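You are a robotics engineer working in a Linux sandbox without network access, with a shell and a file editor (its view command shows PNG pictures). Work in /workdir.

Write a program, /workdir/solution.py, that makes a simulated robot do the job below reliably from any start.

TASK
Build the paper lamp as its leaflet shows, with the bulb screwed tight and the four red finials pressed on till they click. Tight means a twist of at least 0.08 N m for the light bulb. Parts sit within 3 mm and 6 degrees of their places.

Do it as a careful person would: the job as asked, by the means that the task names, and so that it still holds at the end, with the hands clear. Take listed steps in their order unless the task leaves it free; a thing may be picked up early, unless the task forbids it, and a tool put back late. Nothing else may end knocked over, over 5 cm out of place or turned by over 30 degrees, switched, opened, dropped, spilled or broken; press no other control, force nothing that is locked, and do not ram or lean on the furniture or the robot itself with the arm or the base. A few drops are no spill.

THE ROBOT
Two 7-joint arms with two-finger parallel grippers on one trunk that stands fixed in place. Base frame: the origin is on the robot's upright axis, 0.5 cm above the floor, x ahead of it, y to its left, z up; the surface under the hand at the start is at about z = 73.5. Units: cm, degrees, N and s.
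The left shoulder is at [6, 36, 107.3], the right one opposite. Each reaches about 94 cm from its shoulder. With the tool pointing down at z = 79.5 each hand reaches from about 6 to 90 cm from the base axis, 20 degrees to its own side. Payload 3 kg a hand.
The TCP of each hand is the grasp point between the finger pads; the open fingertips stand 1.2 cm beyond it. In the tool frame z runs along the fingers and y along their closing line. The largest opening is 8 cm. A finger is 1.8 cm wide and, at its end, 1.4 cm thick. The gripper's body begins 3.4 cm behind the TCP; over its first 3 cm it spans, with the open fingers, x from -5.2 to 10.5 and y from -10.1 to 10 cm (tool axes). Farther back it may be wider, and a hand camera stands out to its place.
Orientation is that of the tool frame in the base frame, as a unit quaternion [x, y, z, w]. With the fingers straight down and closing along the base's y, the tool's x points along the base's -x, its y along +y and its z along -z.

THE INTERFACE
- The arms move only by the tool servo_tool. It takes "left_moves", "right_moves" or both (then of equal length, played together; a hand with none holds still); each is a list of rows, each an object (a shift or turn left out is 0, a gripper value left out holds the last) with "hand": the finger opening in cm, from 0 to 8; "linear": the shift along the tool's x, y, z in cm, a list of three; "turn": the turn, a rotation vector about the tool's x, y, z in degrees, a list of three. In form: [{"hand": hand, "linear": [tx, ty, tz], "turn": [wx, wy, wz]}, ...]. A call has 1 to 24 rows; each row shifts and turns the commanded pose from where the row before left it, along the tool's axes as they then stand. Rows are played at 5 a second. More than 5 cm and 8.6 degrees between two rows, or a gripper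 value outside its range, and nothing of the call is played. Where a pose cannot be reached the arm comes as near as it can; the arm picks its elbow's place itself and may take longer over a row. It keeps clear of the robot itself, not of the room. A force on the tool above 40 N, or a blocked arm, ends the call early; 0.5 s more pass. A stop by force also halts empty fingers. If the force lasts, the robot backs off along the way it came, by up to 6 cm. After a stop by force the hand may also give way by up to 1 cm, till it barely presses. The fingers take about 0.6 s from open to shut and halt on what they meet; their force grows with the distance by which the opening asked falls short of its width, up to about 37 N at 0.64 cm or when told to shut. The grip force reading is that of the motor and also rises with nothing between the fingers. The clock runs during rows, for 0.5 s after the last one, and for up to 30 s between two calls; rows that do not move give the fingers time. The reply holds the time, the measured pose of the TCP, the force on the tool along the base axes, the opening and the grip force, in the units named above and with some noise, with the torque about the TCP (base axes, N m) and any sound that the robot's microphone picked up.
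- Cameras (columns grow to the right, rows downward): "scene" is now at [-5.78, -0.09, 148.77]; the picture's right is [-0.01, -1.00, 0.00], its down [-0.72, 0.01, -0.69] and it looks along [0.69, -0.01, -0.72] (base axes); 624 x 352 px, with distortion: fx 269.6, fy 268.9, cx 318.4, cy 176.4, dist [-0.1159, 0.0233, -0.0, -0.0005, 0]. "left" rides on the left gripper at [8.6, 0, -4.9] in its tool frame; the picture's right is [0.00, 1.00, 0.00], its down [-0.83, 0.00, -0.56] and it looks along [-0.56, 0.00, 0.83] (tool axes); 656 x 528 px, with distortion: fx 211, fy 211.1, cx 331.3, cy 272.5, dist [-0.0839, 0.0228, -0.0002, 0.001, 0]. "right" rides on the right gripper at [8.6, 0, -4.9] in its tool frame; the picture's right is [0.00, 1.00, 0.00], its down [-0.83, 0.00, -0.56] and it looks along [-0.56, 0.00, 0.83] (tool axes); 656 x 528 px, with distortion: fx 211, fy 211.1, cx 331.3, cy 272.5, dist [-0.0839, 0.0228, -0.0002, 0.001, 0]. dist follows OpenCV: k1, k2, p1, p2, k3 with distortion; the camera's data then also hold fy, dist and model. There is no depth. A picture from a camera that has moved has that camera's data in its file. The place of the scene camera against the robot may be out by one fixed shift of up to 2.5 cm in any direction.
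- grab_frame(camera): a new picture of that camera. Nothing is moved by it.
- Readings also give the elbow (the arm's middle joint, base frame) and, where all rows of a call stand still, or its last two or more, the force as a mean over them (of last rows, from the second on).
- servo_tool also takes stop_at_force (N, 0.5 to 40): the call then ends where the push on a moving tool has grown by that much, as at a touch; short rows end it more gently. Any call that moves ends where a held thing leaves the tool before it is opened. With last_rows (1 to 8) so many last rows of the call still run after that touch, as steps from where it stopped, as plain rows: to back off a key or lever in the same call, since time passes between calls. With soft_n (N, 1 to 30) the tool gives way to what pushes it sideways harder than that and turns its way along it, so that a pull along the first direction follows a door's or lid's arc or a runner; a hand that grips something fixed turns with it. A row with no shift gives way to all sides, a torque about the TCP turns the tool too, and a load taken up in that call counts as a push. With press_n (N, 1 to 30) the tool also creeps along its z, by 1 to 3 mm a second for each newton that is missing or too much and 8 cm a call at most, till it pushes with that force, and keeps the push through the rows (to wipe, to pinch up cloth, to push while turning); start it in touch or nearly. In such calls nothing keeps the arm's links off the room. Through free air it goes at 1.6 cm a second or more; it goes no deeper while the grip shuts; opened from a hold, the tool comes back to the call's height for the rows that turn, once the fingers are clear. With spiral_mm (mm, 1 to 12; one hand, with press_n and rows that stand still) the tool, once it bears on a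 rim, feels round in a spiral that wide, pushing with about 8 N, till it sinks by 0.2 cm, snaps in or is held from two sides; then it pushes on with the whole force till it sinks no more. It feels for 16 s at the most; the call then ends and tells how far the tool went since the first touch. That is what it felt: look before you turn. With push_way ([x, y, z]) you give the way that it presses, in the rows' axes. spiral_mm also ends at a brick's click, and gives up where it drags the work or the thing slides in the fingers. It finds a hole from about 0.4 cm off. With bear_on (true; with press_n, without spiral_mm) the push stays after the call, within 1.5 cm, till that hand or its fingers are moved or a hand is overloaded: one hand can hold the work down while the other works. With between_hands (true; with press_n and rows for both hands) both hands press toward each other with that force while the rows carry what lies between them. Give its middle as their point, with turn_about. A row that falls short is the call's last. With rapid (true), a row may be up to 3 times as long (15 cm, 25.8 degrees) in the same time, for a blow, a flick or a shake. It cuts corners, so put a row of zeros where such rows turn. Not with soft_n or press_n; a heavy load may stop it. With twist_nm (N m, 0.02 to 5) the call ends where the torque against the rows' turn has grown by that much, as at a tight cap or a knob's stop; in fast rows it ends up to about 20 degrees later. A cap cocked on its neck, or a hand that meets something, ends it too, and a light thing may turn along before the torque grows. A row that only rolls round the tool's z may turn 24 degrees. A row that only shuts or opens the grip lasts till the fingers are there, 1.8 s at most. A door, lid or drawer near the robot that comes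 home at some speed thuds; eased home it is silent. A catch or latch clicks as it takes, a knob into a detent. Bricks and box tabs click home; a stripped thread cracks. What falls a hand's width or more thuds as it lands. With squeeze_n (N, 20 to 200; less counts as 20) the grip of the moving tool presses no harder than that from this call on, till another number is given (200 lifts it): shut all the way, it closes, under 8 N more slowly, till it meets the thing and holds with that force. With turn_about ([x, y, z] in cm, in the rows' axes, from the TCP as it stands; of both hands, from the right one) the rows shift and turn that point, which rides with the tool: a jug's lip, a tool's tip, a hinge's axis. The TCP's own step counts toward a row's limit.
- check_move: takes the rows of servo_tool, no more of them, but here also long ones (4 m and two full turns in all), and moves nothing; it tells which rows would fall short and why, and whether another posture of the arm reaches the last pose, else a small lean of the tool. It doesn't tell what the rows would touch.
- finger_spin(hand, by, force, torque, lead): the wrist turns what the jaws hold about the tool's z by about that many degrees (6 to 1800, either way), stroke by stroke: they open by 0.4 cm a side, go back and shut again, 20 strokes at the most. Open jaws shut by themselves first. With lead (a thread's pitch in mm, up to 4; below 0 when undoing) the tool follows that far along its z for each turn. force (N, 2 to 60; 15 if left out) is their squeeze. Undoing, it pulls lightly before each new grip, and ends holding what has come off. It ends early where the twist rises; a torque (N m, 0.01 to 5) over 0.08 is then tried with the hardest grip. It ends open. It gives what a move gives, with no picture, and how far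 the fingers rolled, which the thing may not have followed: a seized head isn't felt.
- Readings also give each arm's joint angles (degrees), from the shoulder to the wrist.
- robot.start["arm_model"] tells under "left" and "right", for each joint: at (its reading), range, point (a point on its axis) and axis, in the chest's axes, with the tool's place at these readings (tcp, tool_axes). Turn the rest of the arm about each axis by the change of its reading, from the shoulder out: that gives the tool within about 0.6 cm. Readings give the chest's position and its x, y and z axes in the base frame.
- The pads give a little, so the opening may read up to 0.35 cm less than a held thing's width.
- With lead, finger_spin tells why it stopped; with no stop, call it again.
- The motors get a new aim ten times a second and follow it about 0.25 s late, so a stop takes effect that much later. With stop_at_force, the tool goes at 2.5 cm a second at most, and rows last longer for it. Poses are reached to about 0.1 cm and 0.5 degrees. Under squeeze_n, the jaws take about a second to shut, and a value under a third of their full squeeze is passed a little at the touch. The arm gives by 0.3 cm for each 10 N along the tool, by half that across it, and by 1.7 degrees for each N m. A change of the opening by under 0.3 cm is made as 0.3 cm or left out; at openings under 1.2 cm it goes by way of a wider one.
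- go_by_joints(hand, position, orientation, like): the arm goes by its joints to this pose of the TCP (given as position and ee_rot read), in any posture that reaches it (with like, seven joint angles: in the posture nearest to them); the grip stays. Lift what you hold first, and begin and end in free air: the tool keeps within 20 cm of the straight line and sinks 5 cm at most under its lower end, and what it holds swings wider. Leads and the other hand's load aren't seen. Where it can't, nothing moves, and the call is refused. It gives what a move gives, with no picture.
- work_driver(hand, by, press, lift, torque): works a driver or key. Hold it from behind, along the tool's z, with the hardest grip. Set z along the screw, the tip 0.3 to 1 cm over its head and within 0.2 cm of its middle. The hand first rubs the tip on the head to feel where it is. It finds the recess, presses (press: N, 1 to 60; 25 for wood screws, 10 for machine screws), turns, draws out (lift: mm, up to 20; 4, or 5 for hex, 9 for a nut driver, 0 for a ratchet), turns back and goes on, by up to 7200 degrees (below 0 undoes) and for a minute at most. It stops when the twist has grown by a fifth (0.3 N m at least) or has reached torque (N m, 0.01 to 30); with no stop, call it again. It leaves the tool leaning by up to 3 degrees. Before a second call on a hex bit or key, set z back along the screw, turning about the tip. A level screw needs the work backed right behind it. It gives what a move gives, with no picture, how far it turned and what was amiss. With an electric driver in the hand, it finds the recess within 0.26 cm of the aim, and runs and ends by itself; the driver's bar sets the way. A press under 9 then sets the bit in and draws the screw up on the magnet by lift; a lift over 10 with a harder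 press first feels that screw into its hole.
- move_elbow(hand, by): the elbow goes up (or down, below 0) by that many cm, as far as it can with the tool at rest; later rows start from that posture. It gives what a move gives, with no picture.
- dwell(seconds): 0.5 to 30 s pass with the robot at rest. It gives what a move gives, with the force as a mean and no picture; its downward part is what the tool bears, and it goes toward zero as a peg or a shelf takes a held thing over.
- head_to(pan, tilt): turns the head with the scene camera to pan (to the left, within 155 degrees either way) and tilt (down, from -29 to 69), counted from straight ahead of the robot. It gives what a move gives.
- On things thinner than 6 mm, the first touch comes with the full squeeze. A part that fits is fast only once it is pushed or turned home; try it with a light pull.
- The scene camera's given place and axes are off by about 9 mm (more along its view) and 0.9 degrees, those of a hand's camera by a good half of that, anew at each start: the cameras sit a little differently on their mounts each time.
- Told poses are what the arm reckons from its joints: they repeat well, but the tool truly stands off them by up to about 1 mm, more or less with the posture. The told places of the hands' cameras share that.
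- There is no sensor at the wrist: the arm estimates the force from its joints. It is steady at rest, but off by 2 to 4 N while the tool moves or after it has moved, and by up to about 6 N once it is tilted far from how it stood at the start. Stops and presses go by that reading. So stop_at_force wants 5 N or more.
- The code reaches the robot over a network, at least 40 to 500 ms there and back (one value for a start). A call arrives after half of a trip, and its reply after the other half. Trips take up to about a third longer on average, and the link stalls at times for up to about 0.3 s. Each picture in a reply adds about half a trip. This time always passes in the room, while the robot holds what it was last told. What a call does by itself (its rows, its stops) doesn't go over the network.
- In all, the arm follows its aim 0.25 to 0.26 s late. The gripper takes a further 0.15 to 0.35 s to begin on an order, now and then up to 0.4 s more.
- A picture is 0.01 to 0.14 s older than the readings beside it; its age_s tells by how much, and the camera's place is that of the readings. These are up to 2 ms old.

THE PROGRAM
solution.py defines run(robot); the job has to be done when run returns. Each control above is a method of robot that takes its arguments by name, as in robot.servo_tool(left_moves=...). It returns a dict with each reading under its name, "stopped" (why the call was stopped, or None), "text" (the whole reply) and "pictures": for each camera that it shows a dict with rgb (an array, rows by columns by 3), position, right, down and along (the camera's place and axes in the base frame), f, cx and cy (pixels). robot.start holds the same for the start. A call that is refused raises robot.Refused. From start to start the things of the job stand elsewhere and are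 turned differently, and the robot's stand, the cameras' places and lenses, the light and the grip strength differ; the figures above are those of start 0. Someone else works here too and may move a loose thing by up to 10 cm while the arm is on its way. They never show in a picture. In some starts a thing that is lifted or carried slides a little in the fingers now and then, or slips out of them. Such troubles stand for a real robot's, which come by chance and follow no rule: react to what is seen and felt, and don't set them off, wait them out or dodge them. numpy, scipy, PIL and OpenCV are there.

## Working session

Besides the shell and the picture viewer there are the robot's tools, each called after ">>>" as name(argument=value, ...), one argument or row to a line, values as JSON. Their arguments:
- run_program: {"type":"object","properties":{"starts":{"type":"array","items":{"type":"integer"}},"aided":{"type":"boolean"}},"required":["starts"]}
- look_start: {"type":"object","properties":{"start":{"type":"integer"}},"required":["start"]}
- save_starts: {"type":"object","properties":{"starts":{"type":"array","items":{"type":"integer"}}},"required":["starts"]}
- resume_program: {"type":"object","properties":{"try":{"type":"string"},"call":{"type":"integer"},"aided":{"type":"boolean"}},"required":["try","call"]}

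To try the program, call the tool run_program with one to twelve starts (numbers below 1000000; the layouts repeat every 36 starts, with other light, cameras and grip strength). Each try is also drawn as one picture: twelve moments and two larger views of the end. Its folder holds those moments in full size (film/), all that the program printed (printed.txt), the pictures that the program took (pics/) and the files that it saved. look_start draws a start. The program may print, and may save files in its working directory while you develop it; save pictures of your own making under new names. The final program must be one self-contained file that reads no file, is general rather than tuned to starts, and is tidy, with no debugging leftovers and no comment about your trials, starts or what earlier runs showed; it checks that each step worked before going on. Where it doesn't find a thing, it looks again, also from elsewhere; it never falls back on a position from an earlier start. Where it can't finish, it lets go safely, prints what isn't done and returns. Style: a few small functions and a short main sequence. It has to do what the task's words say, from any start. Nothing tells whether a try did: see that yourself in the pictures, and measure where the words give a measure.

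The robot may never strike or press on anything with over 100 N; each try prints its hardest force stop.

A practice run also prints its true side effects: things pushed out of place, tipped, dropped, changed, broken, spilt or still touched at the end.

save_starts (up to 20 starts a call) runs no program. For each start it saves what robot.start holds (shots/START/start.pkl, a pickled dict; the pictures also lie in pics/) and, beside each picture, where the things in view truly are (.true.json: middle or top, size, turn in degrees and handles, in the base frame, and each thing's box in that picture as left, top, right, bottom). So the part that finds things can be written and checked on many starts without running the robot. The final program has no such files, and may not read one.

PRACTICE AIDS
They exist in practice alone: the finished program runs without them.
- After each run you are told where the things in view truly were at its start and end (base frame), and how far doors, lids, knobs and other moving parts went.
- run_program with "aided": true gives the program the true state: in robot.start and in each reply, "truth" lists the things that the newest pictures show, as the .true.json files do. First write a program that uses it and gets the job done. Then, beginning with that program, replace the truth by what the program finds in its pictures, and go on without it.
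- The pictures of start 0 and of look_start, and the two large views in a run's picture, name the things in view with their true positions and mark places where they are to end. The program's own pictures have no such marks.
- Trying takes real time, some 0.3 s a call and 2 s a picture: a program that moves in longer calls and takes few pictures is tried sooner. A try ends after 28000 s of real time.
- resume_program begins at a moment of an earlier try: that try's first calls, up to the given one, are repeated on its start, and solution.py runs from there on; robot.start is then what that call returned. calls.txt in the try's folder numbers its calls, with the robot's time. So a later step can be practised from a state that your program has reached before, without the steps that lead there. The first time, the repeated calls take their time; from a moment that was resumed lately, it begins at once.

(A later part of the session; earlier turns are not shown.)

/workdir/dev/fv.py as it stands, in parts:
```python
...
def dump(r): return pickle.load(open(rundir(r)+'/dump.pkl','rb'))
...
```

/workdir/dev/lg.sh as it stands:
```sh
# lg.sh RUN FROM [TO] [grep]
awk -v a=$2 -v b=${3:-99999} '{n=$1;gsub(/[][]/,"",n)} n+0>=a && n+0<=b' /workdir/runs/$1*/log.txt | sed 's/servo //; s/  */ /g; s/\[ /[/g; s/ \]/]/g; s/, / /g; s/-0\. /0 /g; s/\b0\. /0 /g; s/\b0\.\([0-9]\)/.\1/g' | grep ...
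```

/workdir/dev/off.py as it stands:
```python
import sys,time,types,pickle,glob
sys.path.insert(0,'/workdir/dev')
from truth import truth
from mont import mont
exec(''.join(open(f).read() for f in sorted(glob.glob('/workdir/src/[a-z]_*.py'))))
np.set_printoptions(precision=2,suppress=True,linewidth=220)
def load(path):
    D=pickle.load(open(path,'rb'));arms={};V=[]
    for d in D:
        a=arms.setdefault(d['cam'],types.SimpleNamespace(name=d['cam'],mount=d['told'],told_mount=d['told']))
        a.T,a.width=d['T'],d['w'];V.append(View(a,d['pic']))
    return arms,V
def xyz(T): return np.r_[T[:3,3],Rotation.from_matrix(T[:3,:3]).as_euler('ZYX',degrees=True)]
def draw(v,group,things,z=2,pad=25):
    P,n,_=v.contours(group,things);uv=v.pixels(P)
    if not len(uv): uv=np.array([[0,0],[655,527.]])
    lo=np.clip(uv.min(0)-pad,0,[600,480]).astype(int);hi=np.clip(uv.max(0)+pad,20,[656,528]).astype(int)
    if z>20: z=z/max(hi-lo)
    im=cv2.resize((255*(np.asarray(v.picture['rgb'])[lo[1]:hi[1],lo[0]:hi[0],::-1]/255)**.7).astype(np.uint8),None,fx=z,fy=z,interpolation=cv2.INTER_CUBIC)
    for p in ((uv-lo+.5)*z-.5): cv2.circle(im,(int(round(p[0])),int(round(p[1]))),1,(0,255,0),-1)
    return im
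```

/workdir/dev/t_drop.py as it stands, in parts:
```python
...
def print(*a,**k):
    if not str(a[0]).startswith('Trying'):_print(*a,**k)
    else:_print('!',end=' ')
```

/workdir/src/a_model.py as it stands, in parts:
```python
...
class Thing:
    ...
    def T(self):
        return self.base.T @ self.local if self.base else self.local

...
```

```bash
cd /workdir; cut -c1-260 dev/all.txt | head -60; echo; cut -c1-260 dev/p1.txt dev/p2.txt | head -60; cat dev/plantest.py
```

```text
12|po l40/50* l50/40*|bu l12/18s20* r36/40|po l50/40 l50/40 l20 l10|pa r20 r10 r0 r0|fr l0|fi r30 r5 l0 r0|| ey47 j23 d1.0 n85 transfer>insert>travel>go[-1. 32. -5.][40. 41. 47.] tcp[-2. 34. 20.] sh39 117s
24|bu r37/30|po l20 r20 l20 r10 l10 l20|pa r10 r30 r10|fi r20*|pa r10 r0|fr l10|fi r10 r10 r0 r0|| ey48 j21 d0.5 n87 [ 14. -16.  5.][48. 45. 34.] tcp[-22. 31. 37.] sh46 92s
9|bu r26/50|po l30 l10 l10 l0|pa r10 l40 r10 r20 r10|fr l0|fi r30 l10 r0 r5|| ey45 j22 d0.8 n82 lim7:5 70s
0|bu l17/60|po l0 l0 l0 l0|pa r10 r10 r10 r10|fr l0|fi r5 l10 r30 r0|| ey45 j24 d0.9 n63 56s
2|bu l37/40|po l0 l10 l0 l0|pa r10 r0 r0 r0|fr l0|fi l0 r10 r0 r25|| ey41 j19 d0.3 n50 lim7:4 62s
4|bu r37/30|po l0 l0 l0 l0|pa l10 r0 r10 r0|fr l0|fi r25 l10 r0 r5|| ey43 j22 d0.4 n45 63s
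6|bu l28/53s20|po l20 l20 l10 l10|pa r10 r10 r0 r0|fr l0|fi r10 r5 r0 r0|| ey44 j27 d0.7 n59 67s
8|po l40/50* l50/40*|bu l15s20* l36/40|po l0* r50/40 l50/40 r10 l10|pa r10 r0 r0 r0|fr l0|fi r0 r5 r0 r25|| ey48 j25 d0.4 n58 transfer>pick>reach>travel>go[-1. 54. 6.][43. 43. 48.] tcp[ 5. 36. 5.] sh36 151s
10|fi l10*|bu r15/62s20|po l0 l10 l0 l0|pa r10 r10 r0 r0|fr l0|fi l0 r0 r5 r5|| ey40 j25 d0.6 n53 96s
12|po l40/50* l60/30*|bu l12/18s20* r36/40|po l10* r40/50 l50/40 r10 l10 l10|pa r20 r10 r0 r0|fr l0|fi r30 r5 l0 r0|| ey47 j22 d0.6 n103 transfer>pick>reach>travel>go[-8. 52. 8.][43. 43. 47.] tcp[12. 35. 20.] sh39 lim7:7 139s
14|bu r46/30|po l10 l0 l0 l0|pa l10 r10 r20 r10|fr l10|fi r35 l0 r0 r5|| ey41 j36 d1.3 n61 58s
16|fi r0*|bu r36/40|po r10 l20 l0 l0|pa r10 r0 r0 r0|fr l0|fi r5 r0 r20 r10|| ey41 j26 d0.5 n38 145s
18|bu l27/50|po l0 l0 l0 l0|pa l10 r10 r20 r10|fr l0|fi l5 l0 r0|| ey40 j25 d0.3 n46 75s
20|bu l6* l46/30|po l10 l0 l0 l0|pa l10 r30 l10 l10 l10 l10 l10 l10 l10 l10 l10 l10|fr l0|fi l5 r0* l0 r10 r25|| ey40 j32 d1.8 n74 280s
22|bu r26/50|po l0 l0 l0 l0|pa l10 r0 r0 r0|fr l20|fi l10 l0 r20 r10|| ey45 j26 d0.4 n32 72s
24|bu r37/30|po l20 r20 l20 r10 l10 l20|pa r10 r30 r10|fi r20*|pa r10 r0|fr l10|fi r10 r10 r5 r0|| ey48 j21 d0.5 n92 [ 14. -16.  5.][48. 45. 34.] tcp[-22. 31. 37.] sh46 143s
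26|po l50/40*|bu l27/53s20|po l50/40 l0 l0 l0|pa r10 r0 r0 r0|fr l10|fi r15 r5 r5 r5|| ey48 j25 d0.4 n38 transfer>pick>reach>travel>go[-9. 28. -4.][38. 40. 48.] tcp[11. 36. 20.] sh36 91s
28|bu r13* l36/40|po l0 l0 l0 l0|pa r0 r0 r0 r0|fr l10|fi l25 r20 r0|| ey46 j29 d0.4 n40 71s
30|bu r28/53s20|po l10 l0 l0 l0|pa l20 r10 r20 r10|fr l0|fi l10 r25 r5 r5|| ey41 j25 d0.8 n67 73s
32|bu r27/50|po l0 l0 l0 l0|pa l10 r10 r0 r0|fr l0|fi l0 r10 r5 r10|| ey39 j26 d0.6 n38 60s
34|bu l27/50|po l20 l10 l10 l10|pa r10 r0 r0 r0|fr l0|fi r5 r5 r0|| ey45 j21 d0.6 n51 60s
8|po l40/50* l40/50*|bu l15s20* l46/30|po l50/40 l50/40 r0 r0 l10 l10|pa r10 r0 r0 r0|fr l0|fi r0 r5 r0 r25|| ey47 j21 d0.7 n56 transfer>pick>reach>travel>go[-2. 50. 13.][43. 43. 47.] tcp[12. 35. 21.] sh36 126s
12|po l40/50* l50/40*|bu l12/18s20* l36/40|po l50/40 l50/40 l20 l10|pa r20 r10 r0 r0|fr l0|fi r30 r5 l0 r0|| ey48 j29 d1.1 n85 transfer>insert>travel>go[ 1. 29. -8.][39. 41. 48.] tcp[-3. 36. 21.] sh39 120s
1|bu r36/40|po l10 l0 l0 l0|pa l20 r20 r10 r0|fr l0|fi r10 r20 r5 r0|| ey41 j30 d0.4 n65 65s
3|bu l14s20* r36/40|po l10 l0 l0 l0|pa l10 r20 r10 l0 r10|fr l0|fi l10 r35 r5|| ey40 j23 d0.3 n74 68s
5|bu l28/53s20|po l0 l0 l0 l0|pa l20 r0 r10 r0|fr l0|fi r10 r10 r5 r0|| ey44 j25 d0.4 n48 70s
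7|bu r17/60|po l10 l0 l0 l0|pa l20 r0 r10 r0|fr l0|fi r10 l0 r0 r5|| ey43 j23 d0.3 n68 79s
9|bu r26/50|po l30 l10 l10 l0|pa r10 l40 r10 r20 r10|fr l0|fi r30 l10 r0 r5|| ey45 j22 d0.8 n80 lim7:5 69s
11|bu r37/30|po l0 l10 l0 l0|pa r10 r0 r0 r0|fr l0|fi l0 r5|| ey43 j24 d0.3 n45 42s
13|bu l27/53s20|po r10 l0 l0 l0|pa r10 r0 r0 r0|fr l0|fi r0 r5 r5 r10|| ey46 j26 d0.4 n41 74s
15|bu r37/40|po l10 l0 l0 l0|pa r20 r0 r10 r0|fr l0|fi l10 l5 r0 r0|| ey41 j30 d0.4 n59 73s
17|bu l12s20* l38/44s20|po l0 l0 l0 l0|pa l10 r20 r0 r0|fr l0|fi l0 r5 r0|| ey41 j23 d0.3 n49 68s
19|bu l26/50|po l0 l0 l0 l0|pa l10 r10 r20 r0|fr l10|fi l5 l0 r0 r5|| ey41 j19 d0.4 n48 72s
21|bu r12s20* l36/40|po l30 l20 l20 l10|pa r20 r0 r10 r0|fr l0|fi r5 r10 r0 r0|| ey45 j22 d0.5 n69 111s
23|bu r1s77* l36/40|po l0 l0 l0 l0|pa r0 r0 r0 r0|fr l10|fi l10 r5 r0|| ey41 j31 d0.7 n40 86s
25|bu l47/30|po l0 l0 l0 l0|pa l10 r10 r20 r0|fr l0|fi l5 l0 l0 r5|| ey41 j37 d1.3 n49 83s
27|bu r47/30|po r30 l10 l10 l10|pa r10 r0 r0 r0|fr l0|fi r0 r5 r0 r10|| ey41 j21 d0.3 n42 173s
29|fi r0*|bu l10s40* l26/50|po l0 l0 l0 l0|pa r0 r0 r0 r0|fr l0|fi r20 r10 r0|| ey41 j34 d0.7 n45 102s
31|bu r36/40|po r0 l30 l10 l10|pa r10 r0 r0 r0|fr l0|fi r20 r20 r10 r25|| ey44 j22 d0.4 n40 79s
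33|bu l28/53s20|po r0 l30 l10 l10|pa r10 r0 r0 r0|fr l0|fi r5 r10 r10 r5|| ey45 j26 d0.4 n50 104s
35|bu l47/30|po l0 l10 l0 l0|pa r10 r10 r0 r0|fr l0|fi l5 r0 r5 r0|| ey42 j25 d1.0 n51 87s

12 |po l40/50* l50/40* |bu l12/18s20* r36/40 |po l50/40 l50/40 l20 l10 |pa r20 r10 r0 r0 |fr l0 |fi r30 r5 l0 r0 || ey47 j23 d1.0 n85 transfer>insert>travel>go[-1. 32. -5.][40. 41. 47.] tcp[-2. 34. 20.] sh39 117s
24 |bu r37/30 |po l20 r20 l20 r10 l10 l20 |pa r10 r30 r10 |fi r20* |pa r10 r0 |fr l10 |fi r10 r10 r0 r0 || ey48 j21 d0.5 n87 [ 14. -16.  5.][48. 45. 34.] tcp[-22. 31. 37.] sh46 92s
9 |bu r26/50 |po l30 l10 l10 l0 |pa r10 l40 r10 r20 r10 |fr l0 |fi r30 l10 r0 r5 || ey45 j22 d0.8 n82 lim7:5 70s
0 |bu l17/60 |po l0 l0 l0 l0 |pa r10 r10 r10 r10 |fr l0 |fi r5 l10 r30 r0 || ey45 j24 d0.9 n63 56s
2 |bu l37/40 |po l0 l10 l0 l0 |pa r10 r0 r0 r0 |fr l0 |fi l0 r10 r0 r25 || ey41 j19 d0.3 n50 lim7:4 62s
4 |bu r37/30 |po l0 l0 l0 l0 |pa l10 r0 r10 r0 |fr l0 |fi r25 l10 r0 r5 || ey43 j22 d0.4 n45 63s
6 |bu l28/53s20 |po l20 l20 l10 l10 |pa r10 r10 r0 r0 |fr l0 |fi r10 r5 r0 r0 || ey44 j27 d0.7 n59 67s
8 |po l40/50* l50/40* |bu l15s20* l36/40 |po l0* r50/40 l50/40 r10 l10 |pa r10 r0 r0 r0 |fr l0 |fi r0 r5 r0 r25 || ey48 j25 d0.4 n58 transfer>pick>reach>travel>go[-1. 54. 6.][43. 43. 48.] tcp[ 5. 36. 5.] sh36 151s
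10 |fi l10* |bu r15/62s20 |po l0 l10 l0 l0 |pa r10 r10 r0 r0 |fr l0 |fi l0 r0 r5 r5 || ey40 j25 d0.6 n53 96s
12 |po l40/50* l60/30* |bu l12/18s20* r36/40 |po l10* r40/50 l50/40 r10 l10 l10 |pa r20 r10 r0 r0 |fr l0 |fi r30 r5 l0 r0 || ey47 j22 d0.6 n103 transfer>pick>reach>travel>go[-8. 52. 8.][43. 43. 47.] tcp[12. 35. 20.] sh39 lim7:7 139s
14 |bu r46/30 |po l10 l0 l0 l0 |pa l10 r10 r20 r10 |fr l10 |fi r35 l0 r0 r5 || ey41 j36 d1.3 n61 58s
16 |fi r0* |bu r36/40 |po r10 l20 l0 l0 |pa r10 r0 r0 r0 |fr l0 |fi r5 r0 r20 r10 || ey41 j26 d0.5 n38 145s
18 |bu l27/50 |po l0 l0 l0 l0 |pa l10 r10 r20 r10 |fr l0 |fi l5 l0 r0 || ey40 j25 d0.3 n46 75s
20 |bu l6* l46/30 |po l10 l0 l0 l0 |pa l10 r30 l10 l10 l10 l10 l10 l10 l10 l10 l10 l10 |fr l0 |fi l5 r0* l0 r10 r25 || ey40 j32 d1.8 n74 280s
22 |bu r26/50 |po l0 l0 l0 l0 |pa l10 r0 r0 r0 |fr l20 |fi l10 l0 r20 r10 || ey45 j26 d0.4 n32 72s
24 |bu r37/30 |po l20 r20 l20 r10 l10 l20 |pa r10 r30 r10 |fi r20* |pa r10 r0 |fr l10 |fi r10 r10 r5 r0 || ey48 j21 d0.5 n92 [ 14. -16.  5.][48. 45. 34.] tcp[-22. 31. 37.] sh46 143s
26 |po l50/40* |bu l27/53s20 |po l50/40 l0 l0 l0 |pa r10 r0 r0 r0 |fr l10 |fi r15 r5 r5 r5 || ey48 j25 d0.4 n38 transfer>pick>reach>travel>go[-9. 28. -4.][38. 40. 48.] tcp[11. 36. 20.] sh36 91s
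28 |bu r13* l36/40 |po l0 l0 l0 l0 |pa r0 r0 r0 r0 |fr l10 |fi l25 r20 r0 || ey46 j29 d0.4 n40 71s
30 |bu r28/53s20 |po l10 l0 l0 l0 |pa l20 r10 r20 r10 |fr l0 |fi l10 r25 r5 r5 || ey41 j25 d0.8 n67 73s
32 |bu r27/50 |po l0 l0 l0 l0 |pa l10 r10 r0 r0 |fr l0 |fi l0 r10 r5 r10 || ey39 j26 d0.6 n38 60s
34 |bu l27/50 |po l20 l10 l10 l10 |pa r10 r0 r0 r0 |fr l0 |fi r5 r5 r0 || ey45 j21 d0.6 n51 60s
8 |po l40/50* l40/50* |bu l15s20* l46/30 |po l50/40 l50/40 r0 r0 l10 l10 |pa r10 r0 r0 r0 |fr l0 |fi r0 r5 r0 r25 || ey47 j21 d0.7 n56 transfer>pick>reach>travel>go[-2. 50. 13.][43. 43. 47.] tcp[12. 35. 21.] sh36 126s
12 |po l40/50* l50/40* |bu l12/18s20* l36/40 |po l50/40 l50/40 l20 l10 |pa r20 r10 r0 r0 |fr l0 |fi r30 r5 l0 r0 || ey48 j29 d1.1 n85 transfer>insert>travel>go[ 1. 29. -8.][39. 41. 48.] tcp[-3. 36. 21.] sh39 120s
1 |bu r36/40 |po l10 l0 l0 l0 |pa l20 r20 r10 r0 |fr l0 |fi r10 r20 r5 r0 || ey41 j30 d0.4 n65 65s
3 |bu l14s20* r36/40 |po l10 l0 l0 l0 |pa l10 r20 r10 l0 r10 |fr l0 |fi l10 r35 r5 || ey40 j23 d0.3 n74 68s
5 |bu l28/53s20 |po l0 l0 l0 l0 |pa l20 r0 r10 r0 |fr l0 |fi r10 r10 r5 r0 || ey44 j25 d0.4 n48 70s
7 |bu r17/60 |po l10 l0 l0 l0 |pa l20 r0 r10 r0 |fr l0 |fi r10 l0 r0 r5 || ey43 j23 d0.3 n68 79s
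9 |bu r26/50 |po l30 l10 l10 l0 |pa r10 l40 r10 r20 r10 |fr l0 |fi r30 l10 r0 r5 || ey45 j22 d0.8 n80 lim7:5 69s
11 |bu r37/30 |po l0 l10 l0 l0 |pa r10 r0 r0 r0 |fr l0 |fi l0 r5 || ey43 j24 d0.3 n45 42s
13 |bu l27/53s20 |po r10 l0 l0 l0 |pa r10 r0 r0 r0 |fr l0 |fi r0 r5 r5 r10 || ey46 j26 d0.4 n41 74s
15 |bu r37/40 |po l10 l0 l0 l0 |pa r20 r0 r10 r0 |fr l0 |fi l10 l5 r0 r0 || ey41 j30 d0.4 n59 73s
17 |bu l12s20* l38/44s20 |po l0 l0 l0 l0 |pa l10 r20 r0 r0 |fr l0 |fi l0 r5 r0 || ey41 j23 d0.3 n49 68s
19 |bu l26/50 |po l0 l0 l0 l0 |pa l10 r10 r20 r0 |fr l10 |fi l5 l0 r0 r5 || ey41 j19 d0.4 n48 72s
21 |bu r12s20* l36/40 |po l30 l20 l20 l10 |pa r20 r0 r10 r0 |fr l0 |fi r5 r10 r0 r0 || ey45 j22 d0.5 n69 111s
23 |bu r1s77* l36/40 |po l0 l0 l0 l0 |pa r0 r0 r0 r0 |fr l10 |fi l10 r5 r0 || ey41 j31 d0.7 n40 86s
25 |bu l47/30 |po l0 l0 l0 l0 |pa l10 r10 r20 r0 |fr l0 |fi l5 l0 l0 r5 || ey41 j37 d1.3 n49 83s
27 |bu r47/30 |po r30 l10 l10 l10 |pa r10 r0 r0 r0 |fr l0 |fi r0 r5 r0 r10 || ey41 j21 d0.3 n42 173s
29 |fi r0* |bu l10s40* l26/50 |po l0 l0 l0 l0 |pa r0 r0 r0 r0 |fr l0 |fi r20 r10 r0 || ey41 j34 d0.7 n45 102s
31 |bu r36/40 |po r0 l30 l10 l10 |pa r10 r0 r0 r0 |fr l0 |fi r20 r20 r10 r25 || ey44 j22 d0.4 n40 79s
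33 |bu l28/53s20 |po r0 l30 l10 l10 |pa r10 r0 r0 r0 |fr l0 |fi r5 r10 r10 r5 || ey45 j26 d0.4 n50 104s
35 |bu l47/30 |po l0 l10 l0 l0 |pa r10 r10 r0 r0 |fr l0 |fi l5 r0 r5 r0 || ey42 j25 d1.0 n51 87s
"""plantest.py STARTS [kinds]: the program's motions on a kinematic robot with true poses"""
import off
from off import *
from mk import mkworld
import kin
B=pickle.load(open('/workdir/dev/bulbs.pkl','rb'))
class Fake:
    class Refused(Exception):pass
    def init(s,w):
        s.w=w;s.q={a.name:np.array(a.reading[a.name+'_joint angles']) for a in w.arms};s.T={a.name:a.T for a in w.arms};s.width={'left':8,'right':8}
        s.ey=-99;s.lim=99;s.j3=0;s.miss=0;s.rows=0;s.ez=999;s.dev=0;s.n=0
    def reply(s,h,stopped=None,**k):
        T=s.T[h];return {h+'_position':T[:3,3].copy(),h+'_ee_rot':Rotation.from_matrix(T[:3,:3]).as_quat(),h+'_joint angles':s.q[h],h+'_grip_width':s.width[h],h+'_contact_force':[0,0,0],h+'_elbow':kin.fk(h,s.q[h])[1][3],'stopped':stopped,'text':'','heard':'snap',**k}
    def check(s,h):
        T,P,_=kin.fk(h,s.q[h]);s.miss=max(s.miss,norm((T-s.T[h])[:3,3]))
        ey=apply(inv(s.w.board.T),P[2:5])[:,1]
        if ey.max()>max(s.ey,46.5):
            import traceback;s.eo=f" {'>'.join([f.name for f in traceback.extract_stack()][3:-6])}{s.q[h][:3].round()}{ey.round()} tcp{s.w.on_board(s.T[h]).round()} sh{apply(inv(s.w.board.T),P[:1])[0,1]:.0f}".replace('  ',' ')
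        s.ey=max(s.ey,ey.max());s.j3=max(s.j3,abs(s.q[h][2]));s.ez=min(s.ez,P[3,2])
        r=np.array(kin.AM[h]['range']);m=np.minimum(s.q[h]-r[:,0],r[:,1]-s.q[h])
        if (m.min()<0 or s.miss>.3 or s.j3>90) and not hasattr(s,'bad'):
            import traceback;s.bad=1;s.o+=f" !{[f.name for f in traceback.extract_stack()][3:-1]}{s.q[h].round()}{s.T[h][:3,3].round()}{s.T[h][:3,2]}".replace("', '",'>').replace('follow>move>play>call>','').replace('  ',' ');raise KeyboardInterrupt
        if m.min()<s.lim:s.lim=m.min();s.lj=m.argmin()+1
    def servo_tool(s,left_moves=None,right_moves=None,**k):
        h='left' if left_moves else 'right'
        for r in left_moves or right_moves:
            if 'hand' in r: s.width[h]=r['hand'] or s.wd;continue
            D=pose(*r['linear']);D[:3,:3]=Rotation.from_rotvec(r['turn'],degrees=True).as_matrix()
            s.T[h]=s.T[h]@D;s.rows+=1
            if norm(r['linear'])>.15 or norm(r['turn'])>1: s.q[h]=kin.ik(h,s.q[h],s.T[h]);s.check(h)
        return s.reply(h)
    def go_by_joints(s,hand,position,orientation,like):
        q0=s.q[hand];like=np.array(like);s.n+=1
        s.q[hand]=kin.ik(hand,like,s.T[hand],10);s.check(hand)
        s.dev=max(s.dev,norm((kin.fk(hand,(q0+s.q[hand])/2)[0]-s.T[hand])[:3,3]));return s.reply(hand)
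    def finger_spin(s,hand,**k): return s.reply(hand,'the twist at the wrist rose to the torque asked for',**{'fingers rolled':900})
import os
_fit,_fg=off.fit,off.face_grooves
def quiet(s):
    if os.environ.get('SMOKE'):
        pics=pickle.load(open(f'/workdir/shots/{s}/start.pkl','rb'))['pictures']
        def undo(f):
            def g(w,t,V,*a,**k):
                L,M=t.local,V[0].arm.mount;f(w,t,V,*a,**k);t.local,V[0].arm.mount=L,M;return 1.0
            return g
        off.fit,off.face_grooves=undo(_fit),undo(_fg);Arm.look=lambda a:View(a,pics[a.name]);return
    off.fit=lambda *a,**k:1.0;off.face_grooves=lambda *a:None;Arm.look=lambda a:types.SimpleNamespace(arm=a,tool=a.T)
_tr=off.transfer
def transfer(w,st):
    ln=lambda T:round(np.degrees(np.arccos(min(1,-T[2,2]))));a,b=ln(st.part.T@st.grasp),ln(st.place.T@st.grasp)
    R=st.arm.robot
    if R.kind!=st.part.name:R.o+=' |'+st.part.name[:2]
    R.wd=float(st.part.width(st.grasp));R.kind=st.part.name;sk=round(np.degrees(np.arcsin(abs(st.grasp[2,1]))))
    R.o+=f" {st.arm.name[0]}{a}"+f"/{b}"*(abs(a-b)>2)+f"s{sk}"*(sk>3)+'*'*(not st.place.seated)
    _tr(w,st)
off.transfer=transfer
def setup(s):
    R=Fake();w,st=mkworld(s,R);R.init(w);R.o=f'{s}';R.kind=None;quiet(s)
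    w.named('bulb')[0].put(B[s][0]);w.named('leaflet')[0].put(B[s][1])
    for a in w.arms: follow(a,[raised(a.T,112-a.T[2,3]),pose(50,20*a.side,112)@DOWN])
    return w,R
if __name__=='__main__':
  for s in eval(sys.argv[1]):
    w,R=setup(s);t0=time.time()
    if 'su' in (sys.argv[2:]+['su'])[0]:
        try:
            keep=w.things;w.things=[t for t in keep if t.name not in('bulb','frame','finial')]
            for a in w.arms[::-1]:calibrate(w,a)
        except Trouble as e:R.o+=f' FAIL(su:{e})'
        except KeyboardInterrupt:pass
        w.things=keep
    for name in KINDS:
        for k in range(24):
            parts=[t for t in w.things if t.name==name and not t.done]
            try:
                if name[:2] not in (sys.argv[2:]+[name])[0]: raise Trouble('')
                if not parts or hasattr(R,'bad'):break
                advance(w,parts)
            except KeyboardInterrupt:break
            except Trouble as e:
                if str(e):R.o+=f' FAIL({name[:2]}:{str(e)[-14:]} {[w.on_board(p.T)[:2].round() for p in parts]})'
                for p in parts: p.put(seats(w,p)[0][0].T,w.plinth);p.done=True;p.lost=False
                for a in w.arms:a.load=None
                break
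    print(R.o,f'|| ey{R.ey:.0f} j{R.j3:.0f} d{R.dev:.1f} n{R.n}'+getattr(R,'eo','')+f' lim{R.lj}:{R.lim:.0f}'*bool(R.lim<8)+f' miss{R.miss:.1f}'*bool(R.miss>.2),f'{time.time()-t0:.0f}s',flush=True)
```

View /workdir/start0/pics/000_scene.png

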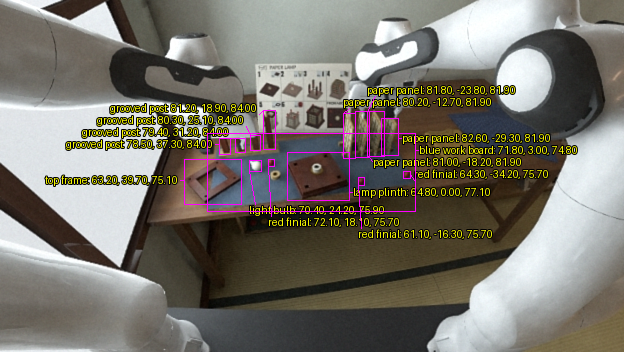

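```bash
cd /workdir; sh dev/lg.sh 030_start8 0 700 "=====|TROUBLE|heard" | head -40; sh dev/lg.sh 030_start8 300 313 | grep -v fit; sh dev/lg.sh 030_start8 348 358 | grep -v fit
```

```text
[59] ===== post@59l40/50* [11.45 26.77 .19] -> [.23 -11.08 1.2] grasp [0 .5 15.7 -90. -40. 0.]
[91] ===== post@91l40/50* [11.43 32.95 .19] -> [3.12 17.57 1.2] grasp [-.5 0 15.7 0 -40. 0.]
[122] ===== post@122l50/40* [11.49 20.6 .12] -> [-15.68 4.68 1.2] grasp [0 .6 15.6 -90. -50. 0.]
[153] ===== post@153r30/60* [11.52 14.38 .15] -> [-4.01 -18.65 1.2] grasp [0 -.4 15.8 90. -30. 0.]
[186] ===== bulb@186l15/9* [24.13 26.48 .39] -> [-7.84 -2.26 .72] grasp [-.3 0 4.8 -136.8 62. 46.8]
[199] TROUBLE the left hand has no clear way ['transfer' 'insert' 'travel' 'go' 'route']
[199] ===== bulb@199l15/59 [24.22 27.1 8.3] -> [4.06 0 4.48] grasp [-.1 .2 4.9 -152.4 52.3 33.5]
[233] ===== post@233l50/40 [.28 -11.18 1.19] -> [-2.09 6.22 1.88] grasp [0 .5 15.7 -90. -40. 0.]
[263] ===== post@263l40/50 [-15.59 4.76 1.18] -> [10.32 6.23 1.85] grasp [0 .6 15.6 -90. -50. 0.]
[293] ===== post@293r60/30 [-3.99 -18.59 1.17] -> [10.28 -6.14 1.85] grasp [0 -.4 15.8 90. -30. 0.]
[312] r t747 15 [50.19 -35.46 106.86] F [-.5 -1.7 -2.6] w .0 j3 7.6 row 13 (right): the held thi {'heard': 'thud'} 
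[313] TROUBLE the post is not in the right hand ['follow' 'move' 'play' 'call' 'check_load']
[337] ===== post@337l50/40 [3.26 17.58 1.17] -> [10.28 -6.14 1.85] grasp [-.5 0 15.7 0 -40. 0.]
[358] TROUBLE the post is not in the left hand ['follow' 'move' 'play' 'call' 'check_load']
[381] ===== post@381l30/30* [-12.23 -16.23 1.22] -> [-10.38 -.45 1.2] grasp [0 .6 4.6 -90. 60. 180.]
[408] ===== post@408r40/50 [-10.44 -.36 1.22] -> [-2.15 -6.03 1.86] grasp [0 .6 15.6 -90. -50. 0.]
[445] ===== post@445l40/50* [3.32 12.5 1.19] -> [11.5 14.4 .1] grasp [.6 0 15.6 180. -50. 0.]
[482] ===== post@482r0/0 [-2.26 6.16 1.84] -> [10.04 -6.29 1.81] grasp [0 0 15.7 0 0 0.]
[516] ===== post@516r0/0 [-2.41 -6.26 1.79] -> [-2.4 6.18 1.8] grasp [0 0 15.7 90. 0 0.]
[541] ===== post@541r0/0 [10.18 6.17 1.88] -> [10.04 6.16 1.78] grasp [0 0 15.7 0 0 0.]
[571] ===== post@571r10/10 [11.55 14.39 .12] -> [-2.33 -6.29 1.77] grasp [0 0 15.7 0 10. 0.]
[598] ===== pane@598r10/10 [6.02 -16.52 -.02] -> [10.03 -.01 3.21] grasp [0 0 14.1 0 -10. 0.]
[625] ===== pane@625r2/0 [6.05 -22.09 -.01] -> [3.79 6.18 3.24] grasp [0 0 14.1 0 0 0.]
[652] ===== pane@652r2/0 [6.03 -27.7 -.05] -> [3.83 -6.21 3.23] grasp [0 0 14.1 0 0 0.]
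[679] ===== pane@679r2/0 [6.05 -33.3 -.03] -> [-2.38 .04 3.2] grasp [0 0 14.1 0 0 0.]
[300] l t725 7 [67.29 27.01 107.06] F [1.0 .4 .1] w 3.29 j3 -9.4 
[301] r t727 7 [47.39 -51.91 93.34] F [.2 -1.8 -.9] w 3.29 j3 -7.0 
[302] r t729 6 [46.97 -49.24 79.6] F [1.3 -1.1 -2.8] w 3.29 j3 -5.1 
[303] go_by r t730 0 [46.96 -49.23 79.63] F [.9 -2.4 -2.7] w 3.29 j3 -1.1 
[305] r t732 2 [46.97 -49.2 77.99] F [.8 -2.1 -2.5] w 3.29 j3 -.9 
[307] r t736 10 7 [47.58 -46.84 76.61] F [1.5 -3.3 -.6] w 3.29 j3 .8 
[308] r t737 1 [47.58 -46.82 76.6] F [1.6 -3.3 -.7] w 2.39 j3 .8 
[309] r t739 4 [47.58 -46.84 89.92] F [2.3 -1.5 -2.4] w 2.39 j3 -.8 
[311] r t743 13 [44.58 -42.74 94.5] F [.6 -3.4 -3.2] w 2.39 j3 2.7 
[312] r t747 15 [50.19 -35.46 106.86] F [-.5 -1.7 -2.6] w .0 j3 7.6 row 13 (right): the held thi {'heard': 'thud'} 
[313] r t748 1 [50.19 -35.47 106.84] F [-.7 -1.7 -2.0] w 3.29 j3 7.6 
[313] TROUBLE the post is not in the right hand ['follow' 'move' 'play' 'call' 'check_load']
[348] l t840 5 [71.09 19.41 79.68] F [1.5 -.9 -1.5] w 3.29 j3 7.4 
[349] go_by l t842 0 [71.08 19.29 79.73] F [1.6 -1.2 -1.3] w 3.29 j3 2.2 
[351] l t843 2 [71.16 19.33 78.5] F [2.6 -.5 -1.0] w 3.29 j3 2.4 
[353] l t847 10 7 [70.65 17.22 76.67] F [2.5 .1 -.9] w 3.29 j3 3.3 
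[354] l t848 1 [70.65 17.23 76.68] F [2.5 .1 -.9] w 2.39 j3 3.3 
[355] l t850 2 [70.64 17.22 78.65] F [1.4 -.3 -1.0] w 2.3 j3 3.3 
[357] l t854 12 [59.03 7.87 89.21] F [1.9 .5 -.1] w .0 j3 2.7 row 8 (left): the held thing 
[358] l t856 1 [59.03 7.83 89.25] F [.6 .5 .0] w 3.29 j3 2.7 
[358] TROUBLE the post is not in the left hand ['follow' 'move' 'play' 'call' 'check_load']
```

```bash
cd /workdir; sh dev/lg.sh 030_start12 0 700 "=====|TROUBLE|heard" | head -24; sh dev/lg.sh 030_start24 425 452 | grep -v "fit#"; cat dev/sl.py
```

```text
[65] ===== post@65l30/60* [11.54 26.85 .17] -> [.52 -11.06 1.2] grasp [-.4 0 15.8 0 -30. 0.]
[95] ===== post@95r40/50* [11.5 14.41 .11] -> [-7.73 -9.49 1.2] grasp [0 -.5 15.7 90. -40. 0.]
[128] ===== post@128l40/50* [11.54 33.06 .17] -> [4.97 18.94 1.2] grasp [-.5 0 15.7 0 -40. 0.]
[166] TROUBLE no hand can bring a bulb to its seat ['<module>' 'run' 'run' 'install' 'advance']
[187] ===== post@187l60/30* [11.5 20.61 .1] -> [-15.18 13.63 1.2] grasp [0 .7 15.5 -90. -60. 0.]
[218] ===== bulb@218l31/36 [19.32 34.69 -.18] -> [4. .04 4.52] grasp [-.2 0 5. -26.2 -28. 22.8]
[270] ===== fini@270r5/5* [8.91 -10.24 .04] -> [-6.19 -22.09 0.] grasp [0 -.5 1.4 -90. -5. 0.]
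[300] ===== post@300r40/50 [-7.79 -9.55 1.22] -> [10.08 6.07 1.86] grasp [0 -.6 15.6 90. -50. -0.]
[329] ===== post@329l50/40 [.44 -11.09 1.19] -> [-2.38 -6.35 1.91] grasp [-.5 0 15.7 0 -40. 0.]
[366] ===== post@366l30/60* [-15.23 13.6 1.1] -> [11.5 20.6 .1] grasp [0 .7 15.5 -90. -60. 0.]
[397] ===== post@397l50/40 [5.17 18.87 1.19] -> [-2.13 6.24 1.88] grasp [-.5 0 15.7 0 -40. 0.]
[429] ===== post@429r10/10 [-2.25 -6.29 1.85] -> [10.15 -6.33 1.81] grasp [0 0 15.7 90. 10. 0.]
[467] ===== post@467l10/10 [11.51 20.59 .2] -> [-2.26 -6.19 1.91] grasp [0 0 15.7 0 -10. 0.]
[499] ===== post@499l0/0 [-2.17 6.26 1.84] -> [-2.17 6.26 1.84] grasp [0 0 15.7 0 0 0.]
[528] ===== post@528r10/10 [10.15 -6.24 1.84] -> [10.15 -6.24 1.84] grasp [0 0 15.7 90. 10. 0.]
[562] ===== post@562r10/10 [10.17 -6.35 1.88] -> [10.17 -6.35 1.88] grasp [0 0 15.7 90. 10. 0.]
[586] ===== post@586l20/20* [10.25 6.13 1.94] -> [11.5 33. .1] grasp [0 0 15.7 180. 20. 0.]
[623] ===== post@623l20/20 [11.51 32.96 .09] -> [10.24 6.19 1.91] grasp [0 0 15.7 0 20. 0.]
[658] ===== pane@658r20/20 [5.97 -16.53 -.01] -> [10.18 .07 3.28] grasp [0 0 14.1 0 -20. 0.]
[693] ===== pane@693r10/10 [5.97 -22.16 .03] -> [3.95 6.23 3.35] grasp [0 0 14.1 0 -10. 0.]
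[426] r t747 3 [69.1 -11.44 107.42] F [.1 2.1 -.1] w .61 j3 2.3 
[427] r t750 12 5 [69.13 -11.45 106.29] F [.2 1.8 .9] w .61 j3 2.3 gap15.59
[428] r t755 24 8 [69.11 -11.4 96.68] F [1.4 1.2 .0] w .61 j3 3.2 gap14.46
[429] r t758 13 8 [69.09 -11.36 92.03] F [.4 .4 .2] w .61 j3 3.7 gap4.85
[430] r t760 7 6 [69.11 -11.3 91.88] F [.1 .5 .5] w .61 j3 3.6 row 7 (right): F as was aske gap0.20
[432] r t762 1 [69.11 -11.29 91.87] F [.3 .4 .1] w 1.48 j3 3.6 
[433] r t763 3 [69.1 -11.84 94.89] F [-.1 .7 -.9] w 1.48 j3 3.6 
[434] ===== fini@434r20/20* [3.7 -11.54 -.01] -> [-12.63 -24.82 0.] grasp [0 .2 2.2 -90. 20. 0.]
[435] r t779 1 [69.1 -11.82 94.87] F [.0 .7 -.7] w 3.0 j3 3.6 
[436] r t783 12 [70.81 -13.24 98.74] F [.0 .8 -.4] w 3.0 j3 -1.6 
[437] r t786 13 [72.82 -18.76 96.8] F [.6 1.4 1.3] w 3.0 j3 -9.8 
[438] go_by r t788 0 [72.83 -18.81 96.75] F [.0 1.7 2.0] w 3.0 j3 -2.4 
[439] r t791 13 [74.74 -24.13 94.79] F [-.8 1.2 -1.3] w 3.0 j3 -11.1 
[440] go_by r t792 0 [74.76 -24.23 94.77] F [.8 1.4 .2] w 3.0 j3 -.8 
[441] r t794 10 [74.6 -23.69 84.58] F [-1.0 -1.0 .1] w 3.0 j3 -.6 
[443] r t796 3 [74.69 -23.79 79.42] F [.0 .5 1.0] w 3.0 j3 .2 
[445] r t798 9 7 [74.72 -22.77 76.84] F [.7 -.2 1.4] w 3.0 j3 .8 
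[446] r t799 1 [74.75 -22.75 76.83] F [.5 -.4 1.6] w 2.09 j3 .8 {'the right forearm leant on something up to 7 N': ''} 
[447] r t800 2 [74.7 -22.75 79.44] F [.4 .6 .1] w 2.09 j3 .3 
[448] TROUBLE the right hand has no clear way ['transfer' 'insert' 'travel' 'go' 'route']
[450] r t806 7 [76.92 -22.32 96.31] F [-.4 .3 -.1] w 2.09 j3 -1.3 
[451] r t808 7 [56.71 -34.68 92.64] F [-.7 .5 .4] w 2.09 j3 -2.3 
[452] r t809 6 [56.78 -40.95 77.68] F [.6 -.3 -.5] w 2.09 j3 -3.3 
"""true in-hand changes"""
from er import *
for name in MID:
    last=None;o=[]
    for d,i,f,t in cases(sys.argv[1],name):
        if not f['held']: last=None;continue
        T=f['views'][-1]['T'];p=apply(inv(T),[t['centre']])[0]
        if last is not None and last[0]==d and norm(p-last[1])>.2:o.append(f"s{d.split('start')[1]}@{f['views'][-1]['pic']['id']}{(p-last[1]).round(1)}")
        if last is None and norm(e:=err(f['T0'],f,t))>.3:o.append(f"s{d.split('start')[1]}@{f['views'][-1]['pic']['id']}L{-e.round(1)}")
        last=d,p
    print(name,*o)
```

```bash
cd /workdir; sh dev/lg.sh 030_start12 308 330 | cut -c1-120; sh dev/lg.sh 030_start12 160 167 | cut -c1-120
```

```text
[308] r t666 9 7 [57.34 .23 77.62] F [-.9 .9 -.7] w 3.29 j3 -.1 
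[309] r t668 1 [57.33 .24 77.63] F [-1.1 1.0 -.4] w 2.4 j3 -.1 
[310] r t669 2 [57.34 .17 80.83] F [-1.1 .7 -1.2] w 2.4 j3 .2 
[311] fit#199 post held 1 .78 [-.08 .03 -.01 .11 .27 -.05]
[312] r t672 8 [62.06 -4.79 98.24] F [-1.3 1.1 -.2] w 2.4 j3 5.0 
[313] r t674 11 [79.23 -1.19 95.52] F [.0 1.7 -3.0] w 2.4 j3 26.9 
[314] go_by r t676 0 [79.25 -1.16 95.54] F [.2 1.7 -1.9] w 2.4 j3 6.5 
[315] r t677 3 [76.26 -1.01 97.62] F [-.5 .5 -4.0] w 2.4 j3 7.9 
[316] go_by r t678 0 [76.27 -1.01 97.62] F [-.2 .7 -2.7] w 2.4 j3 4.6 
[318] r t680 4 [82.28 -1.32 97.65] F [-.9 .3 -2.0] w 2.4 j3 3.3 
[320] r t681 3 [79.27 -1.18 97.67] F [-.6 .7 -3.2] w 2.4 j3 4.4 
[321] fit#200 post held 4 .73 [-.17 .01 .1 0 .89 -.01]
[321] fit#201 plinth 4 .70 [0 -.04 .04 .13 0 0.]
[321] fit#202 plinth 4 .86 [-.03 -.01 0 .07 0 0.]
[322] r t683 3 [79.28 -1.42 95.27] F [-.4 -.4 -1.7] w 2.4 j3 2.8 
[323] r t686 13 5 [79.25 -1.39 94.13] F [-.5 -.7 -1.2] w 2.4 j3 3.1 gap2.03
[324] r t688 3 8 [79.27 -1.4 93.52] F [-.5 -1.2 -.5] w 2.4 j3 3.3 gap0.89
[325] r t690 7 6 [79.27 -1.42 93.31] F [-1.3 .4 4.4] w 2.4 j3 3.5 gap0.28
[326] fit#203 post held 1 .69 [.03 .01 -.02 .01 -.42 .02]
[327] r t691 1 [79.26 -1.42 93.31] F [-1.0 .4 -.5] w 3.29 j3 3.5 
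[328] r t693 3 [79.08 -3.5 96.11] F [-1.3 1.0 -2.3] w 3.29 j3 3.3 
[329] fit#204 post 1 .67 [.08 .12 -.02 -.62 0 0.]
[329] ===== post@329l50/40 [.44 -11.09 1.19] -> [-2.38 -6.35 1.91] grasp [-.5 0 15.7 0 -40. 0.]
[330] l t700 1 [69.01 36.03 107.72] F [.1 -1.6 .3] w 3.32 j3 -1.4 
[160] l t319 12 5 [75.86 28.3 78.46] F [.0 -1.3 2.9] w 2.4 j3 1.4 gap2.23
[161] l t320 3 8 [75.84 28.27 77.65] F [1.2 -1.6 1.3] w 2.4 j3 1.5 gap1.07
[162] l t322 7 6 [75.85 28.29 77.43] F [-.6 -2.8 3.0] w 2.4 j3 1.5 row 7 (left): F as was asked gap0.26
[163] fit#76 post held 1 .77 [-.07 0 .02 -.04 .22 .06]
[164] l t323 1 [75.86 28.29 77.44] F [-.8 -2.6 2.8] w 3.29 j3 1.5 
[165] l t324 3 [76.0 30.41 80.45] F [1.3 -1.4 2.1] w 3.29 j3 .8 
[166] fit#77 post 1 .76 [.05 -.07 -.02 .1 0 0.]
[166] TROUBLE no hand can bring a bulb to its seat ['<module>' 'run' 'run' 'install' 'advance']
[167] l t335 14 [78.25 28.03 84.86] F [.3 -1.9 2.4] w 3.29 j3 2.3 
```

```bash
cd /workdir; cat > dev/st.py <<'E'
"""st.py RUN name calls...: the program's belief"""
import sys,glob,pickle,numpy as np
from scipy.spatial.transform import Rotation as R
np.set_printoptions(precision=1,suppress=True)
S=pickle.load(open(glob.glob(f'/workdir/runs/{sys.argv[1]}*/dump.pkl')[0],'rb'))[1]
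for n in sys.argv[3:]:
    print(n,*[f"{np.r_[T[:3,3],R.from_matrix(T[:3,:3]).as_euler('ZYX',degrees=True)]}b{b}{'L'*s[0]}{'D'*s[1]}".replace('  ',' ') for a,T,b,s in S[int(n)]['things'] if a==sys.argv[2]])
E
python3 dev/st.py 030_start12 post 329 366 429 499 528 586 623 658 2>/dev/null; cat dev/tr.py
```

```text
329 [79.3 -0.4 77.7 -4.  0.  0. ]bNone [ 54.5  8.5 76.9 117.  -0.  90. ]bNone [ 68.6 -17.1  77. -153.4  90.   0. ]bNone [74.9 12.6 76.9 86.6 90.  0. ]bNone
366 [79.3 -0.4 77.7 -4.  0.  0. ]bNone [ 54.5  8.5 76.9 117.  -0.  90. ]bNone [ 66.2 -12.1 77.6 -93.8  0.  0. ]bNone [74.9 12.6 76.9 86.6 90.  0. ]bNone
429 [79.3 -0.4 77.7 -4.  0.  0. ]bNone [81.4 14. 76. -3.5 0.  0. ]bNone [ 66.2 -12.1 77.6 -93.8  0.  0. ]bNone [ -6.2  6.2  1.8 -90.  0.  0. ]b11D
499 [79.3 -0.4 77.7 -4.  0.  0. ]bNone [-6.2 -6.2 1.8 -0.  0.  0. ]b11D [ 6.2 -6.2 1.8 90.  0.  0. ]b11D [ -6.2  6.2  1.8 -90.  0.  0. ]b11D
528 [79.3 -0.4 77.7 -4.  0.  0. ]bNone [-6.2 -6.2 1.8 -0.  0.  0. ]b11D [ 6.2 -6.2 1.8 90.  0.  0. ]b11D [ -6.2  6.2  1.8 -90.  0.  0. ]b11D
586 [79.3 -0.4 77.7 -4.  0.  0. ]bNone [-6.2 -6.2 1.8 -0.  0.  0. ]b11D [ 6.2 -6.2 1.8 90.  0.  0. ]b11D [ -6.2  6.2  1.8 -90.  0.  0. ]b11D
623 [82.1 26.2 75.8 86.6 0.  0. ]bNone [-6.2 -6.2 1.8 -0.  0.  0. ]b11D [ 6.2 -6.2 1.8 90.  0.  0. ]b11D [ -6.2  6.2  1.8 -90.  0.  0. ]b11D
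658 [ 6.2  6.2  1.8 180.  0.  0. ]b11D [-6.2 -6.2 1.8 -0.  0.  0. ]b11D [ 6.2 -6.2 1.8 90.  0.  0. ]b11D [ -6.2  6.2  1.8 -90.  0.  0. ]b11D
"""tr.py RUN name [from to]: truth over time, changes only"""
from fv import *
F,S=dump(sys.argv[1]);last=None
a,b=map(int,(sys.argv[3:]or[0,99999]))
for k in sorted(k[1] for k in S if isinstance(k,tuple)):
    if not a<=k<=b:continue
    T=[t for t in S[('truth',k)] if sys.argv[2] in t['name']]
    for t in T:
        c=np.array(t['centre'])
        last=last or []
        if all(norm(c-l)>.25 for l in last):last.append(c);print(k,c,{x:y for x,y in t.items() if x not in('name','centre','box','boxes','handles')})
```

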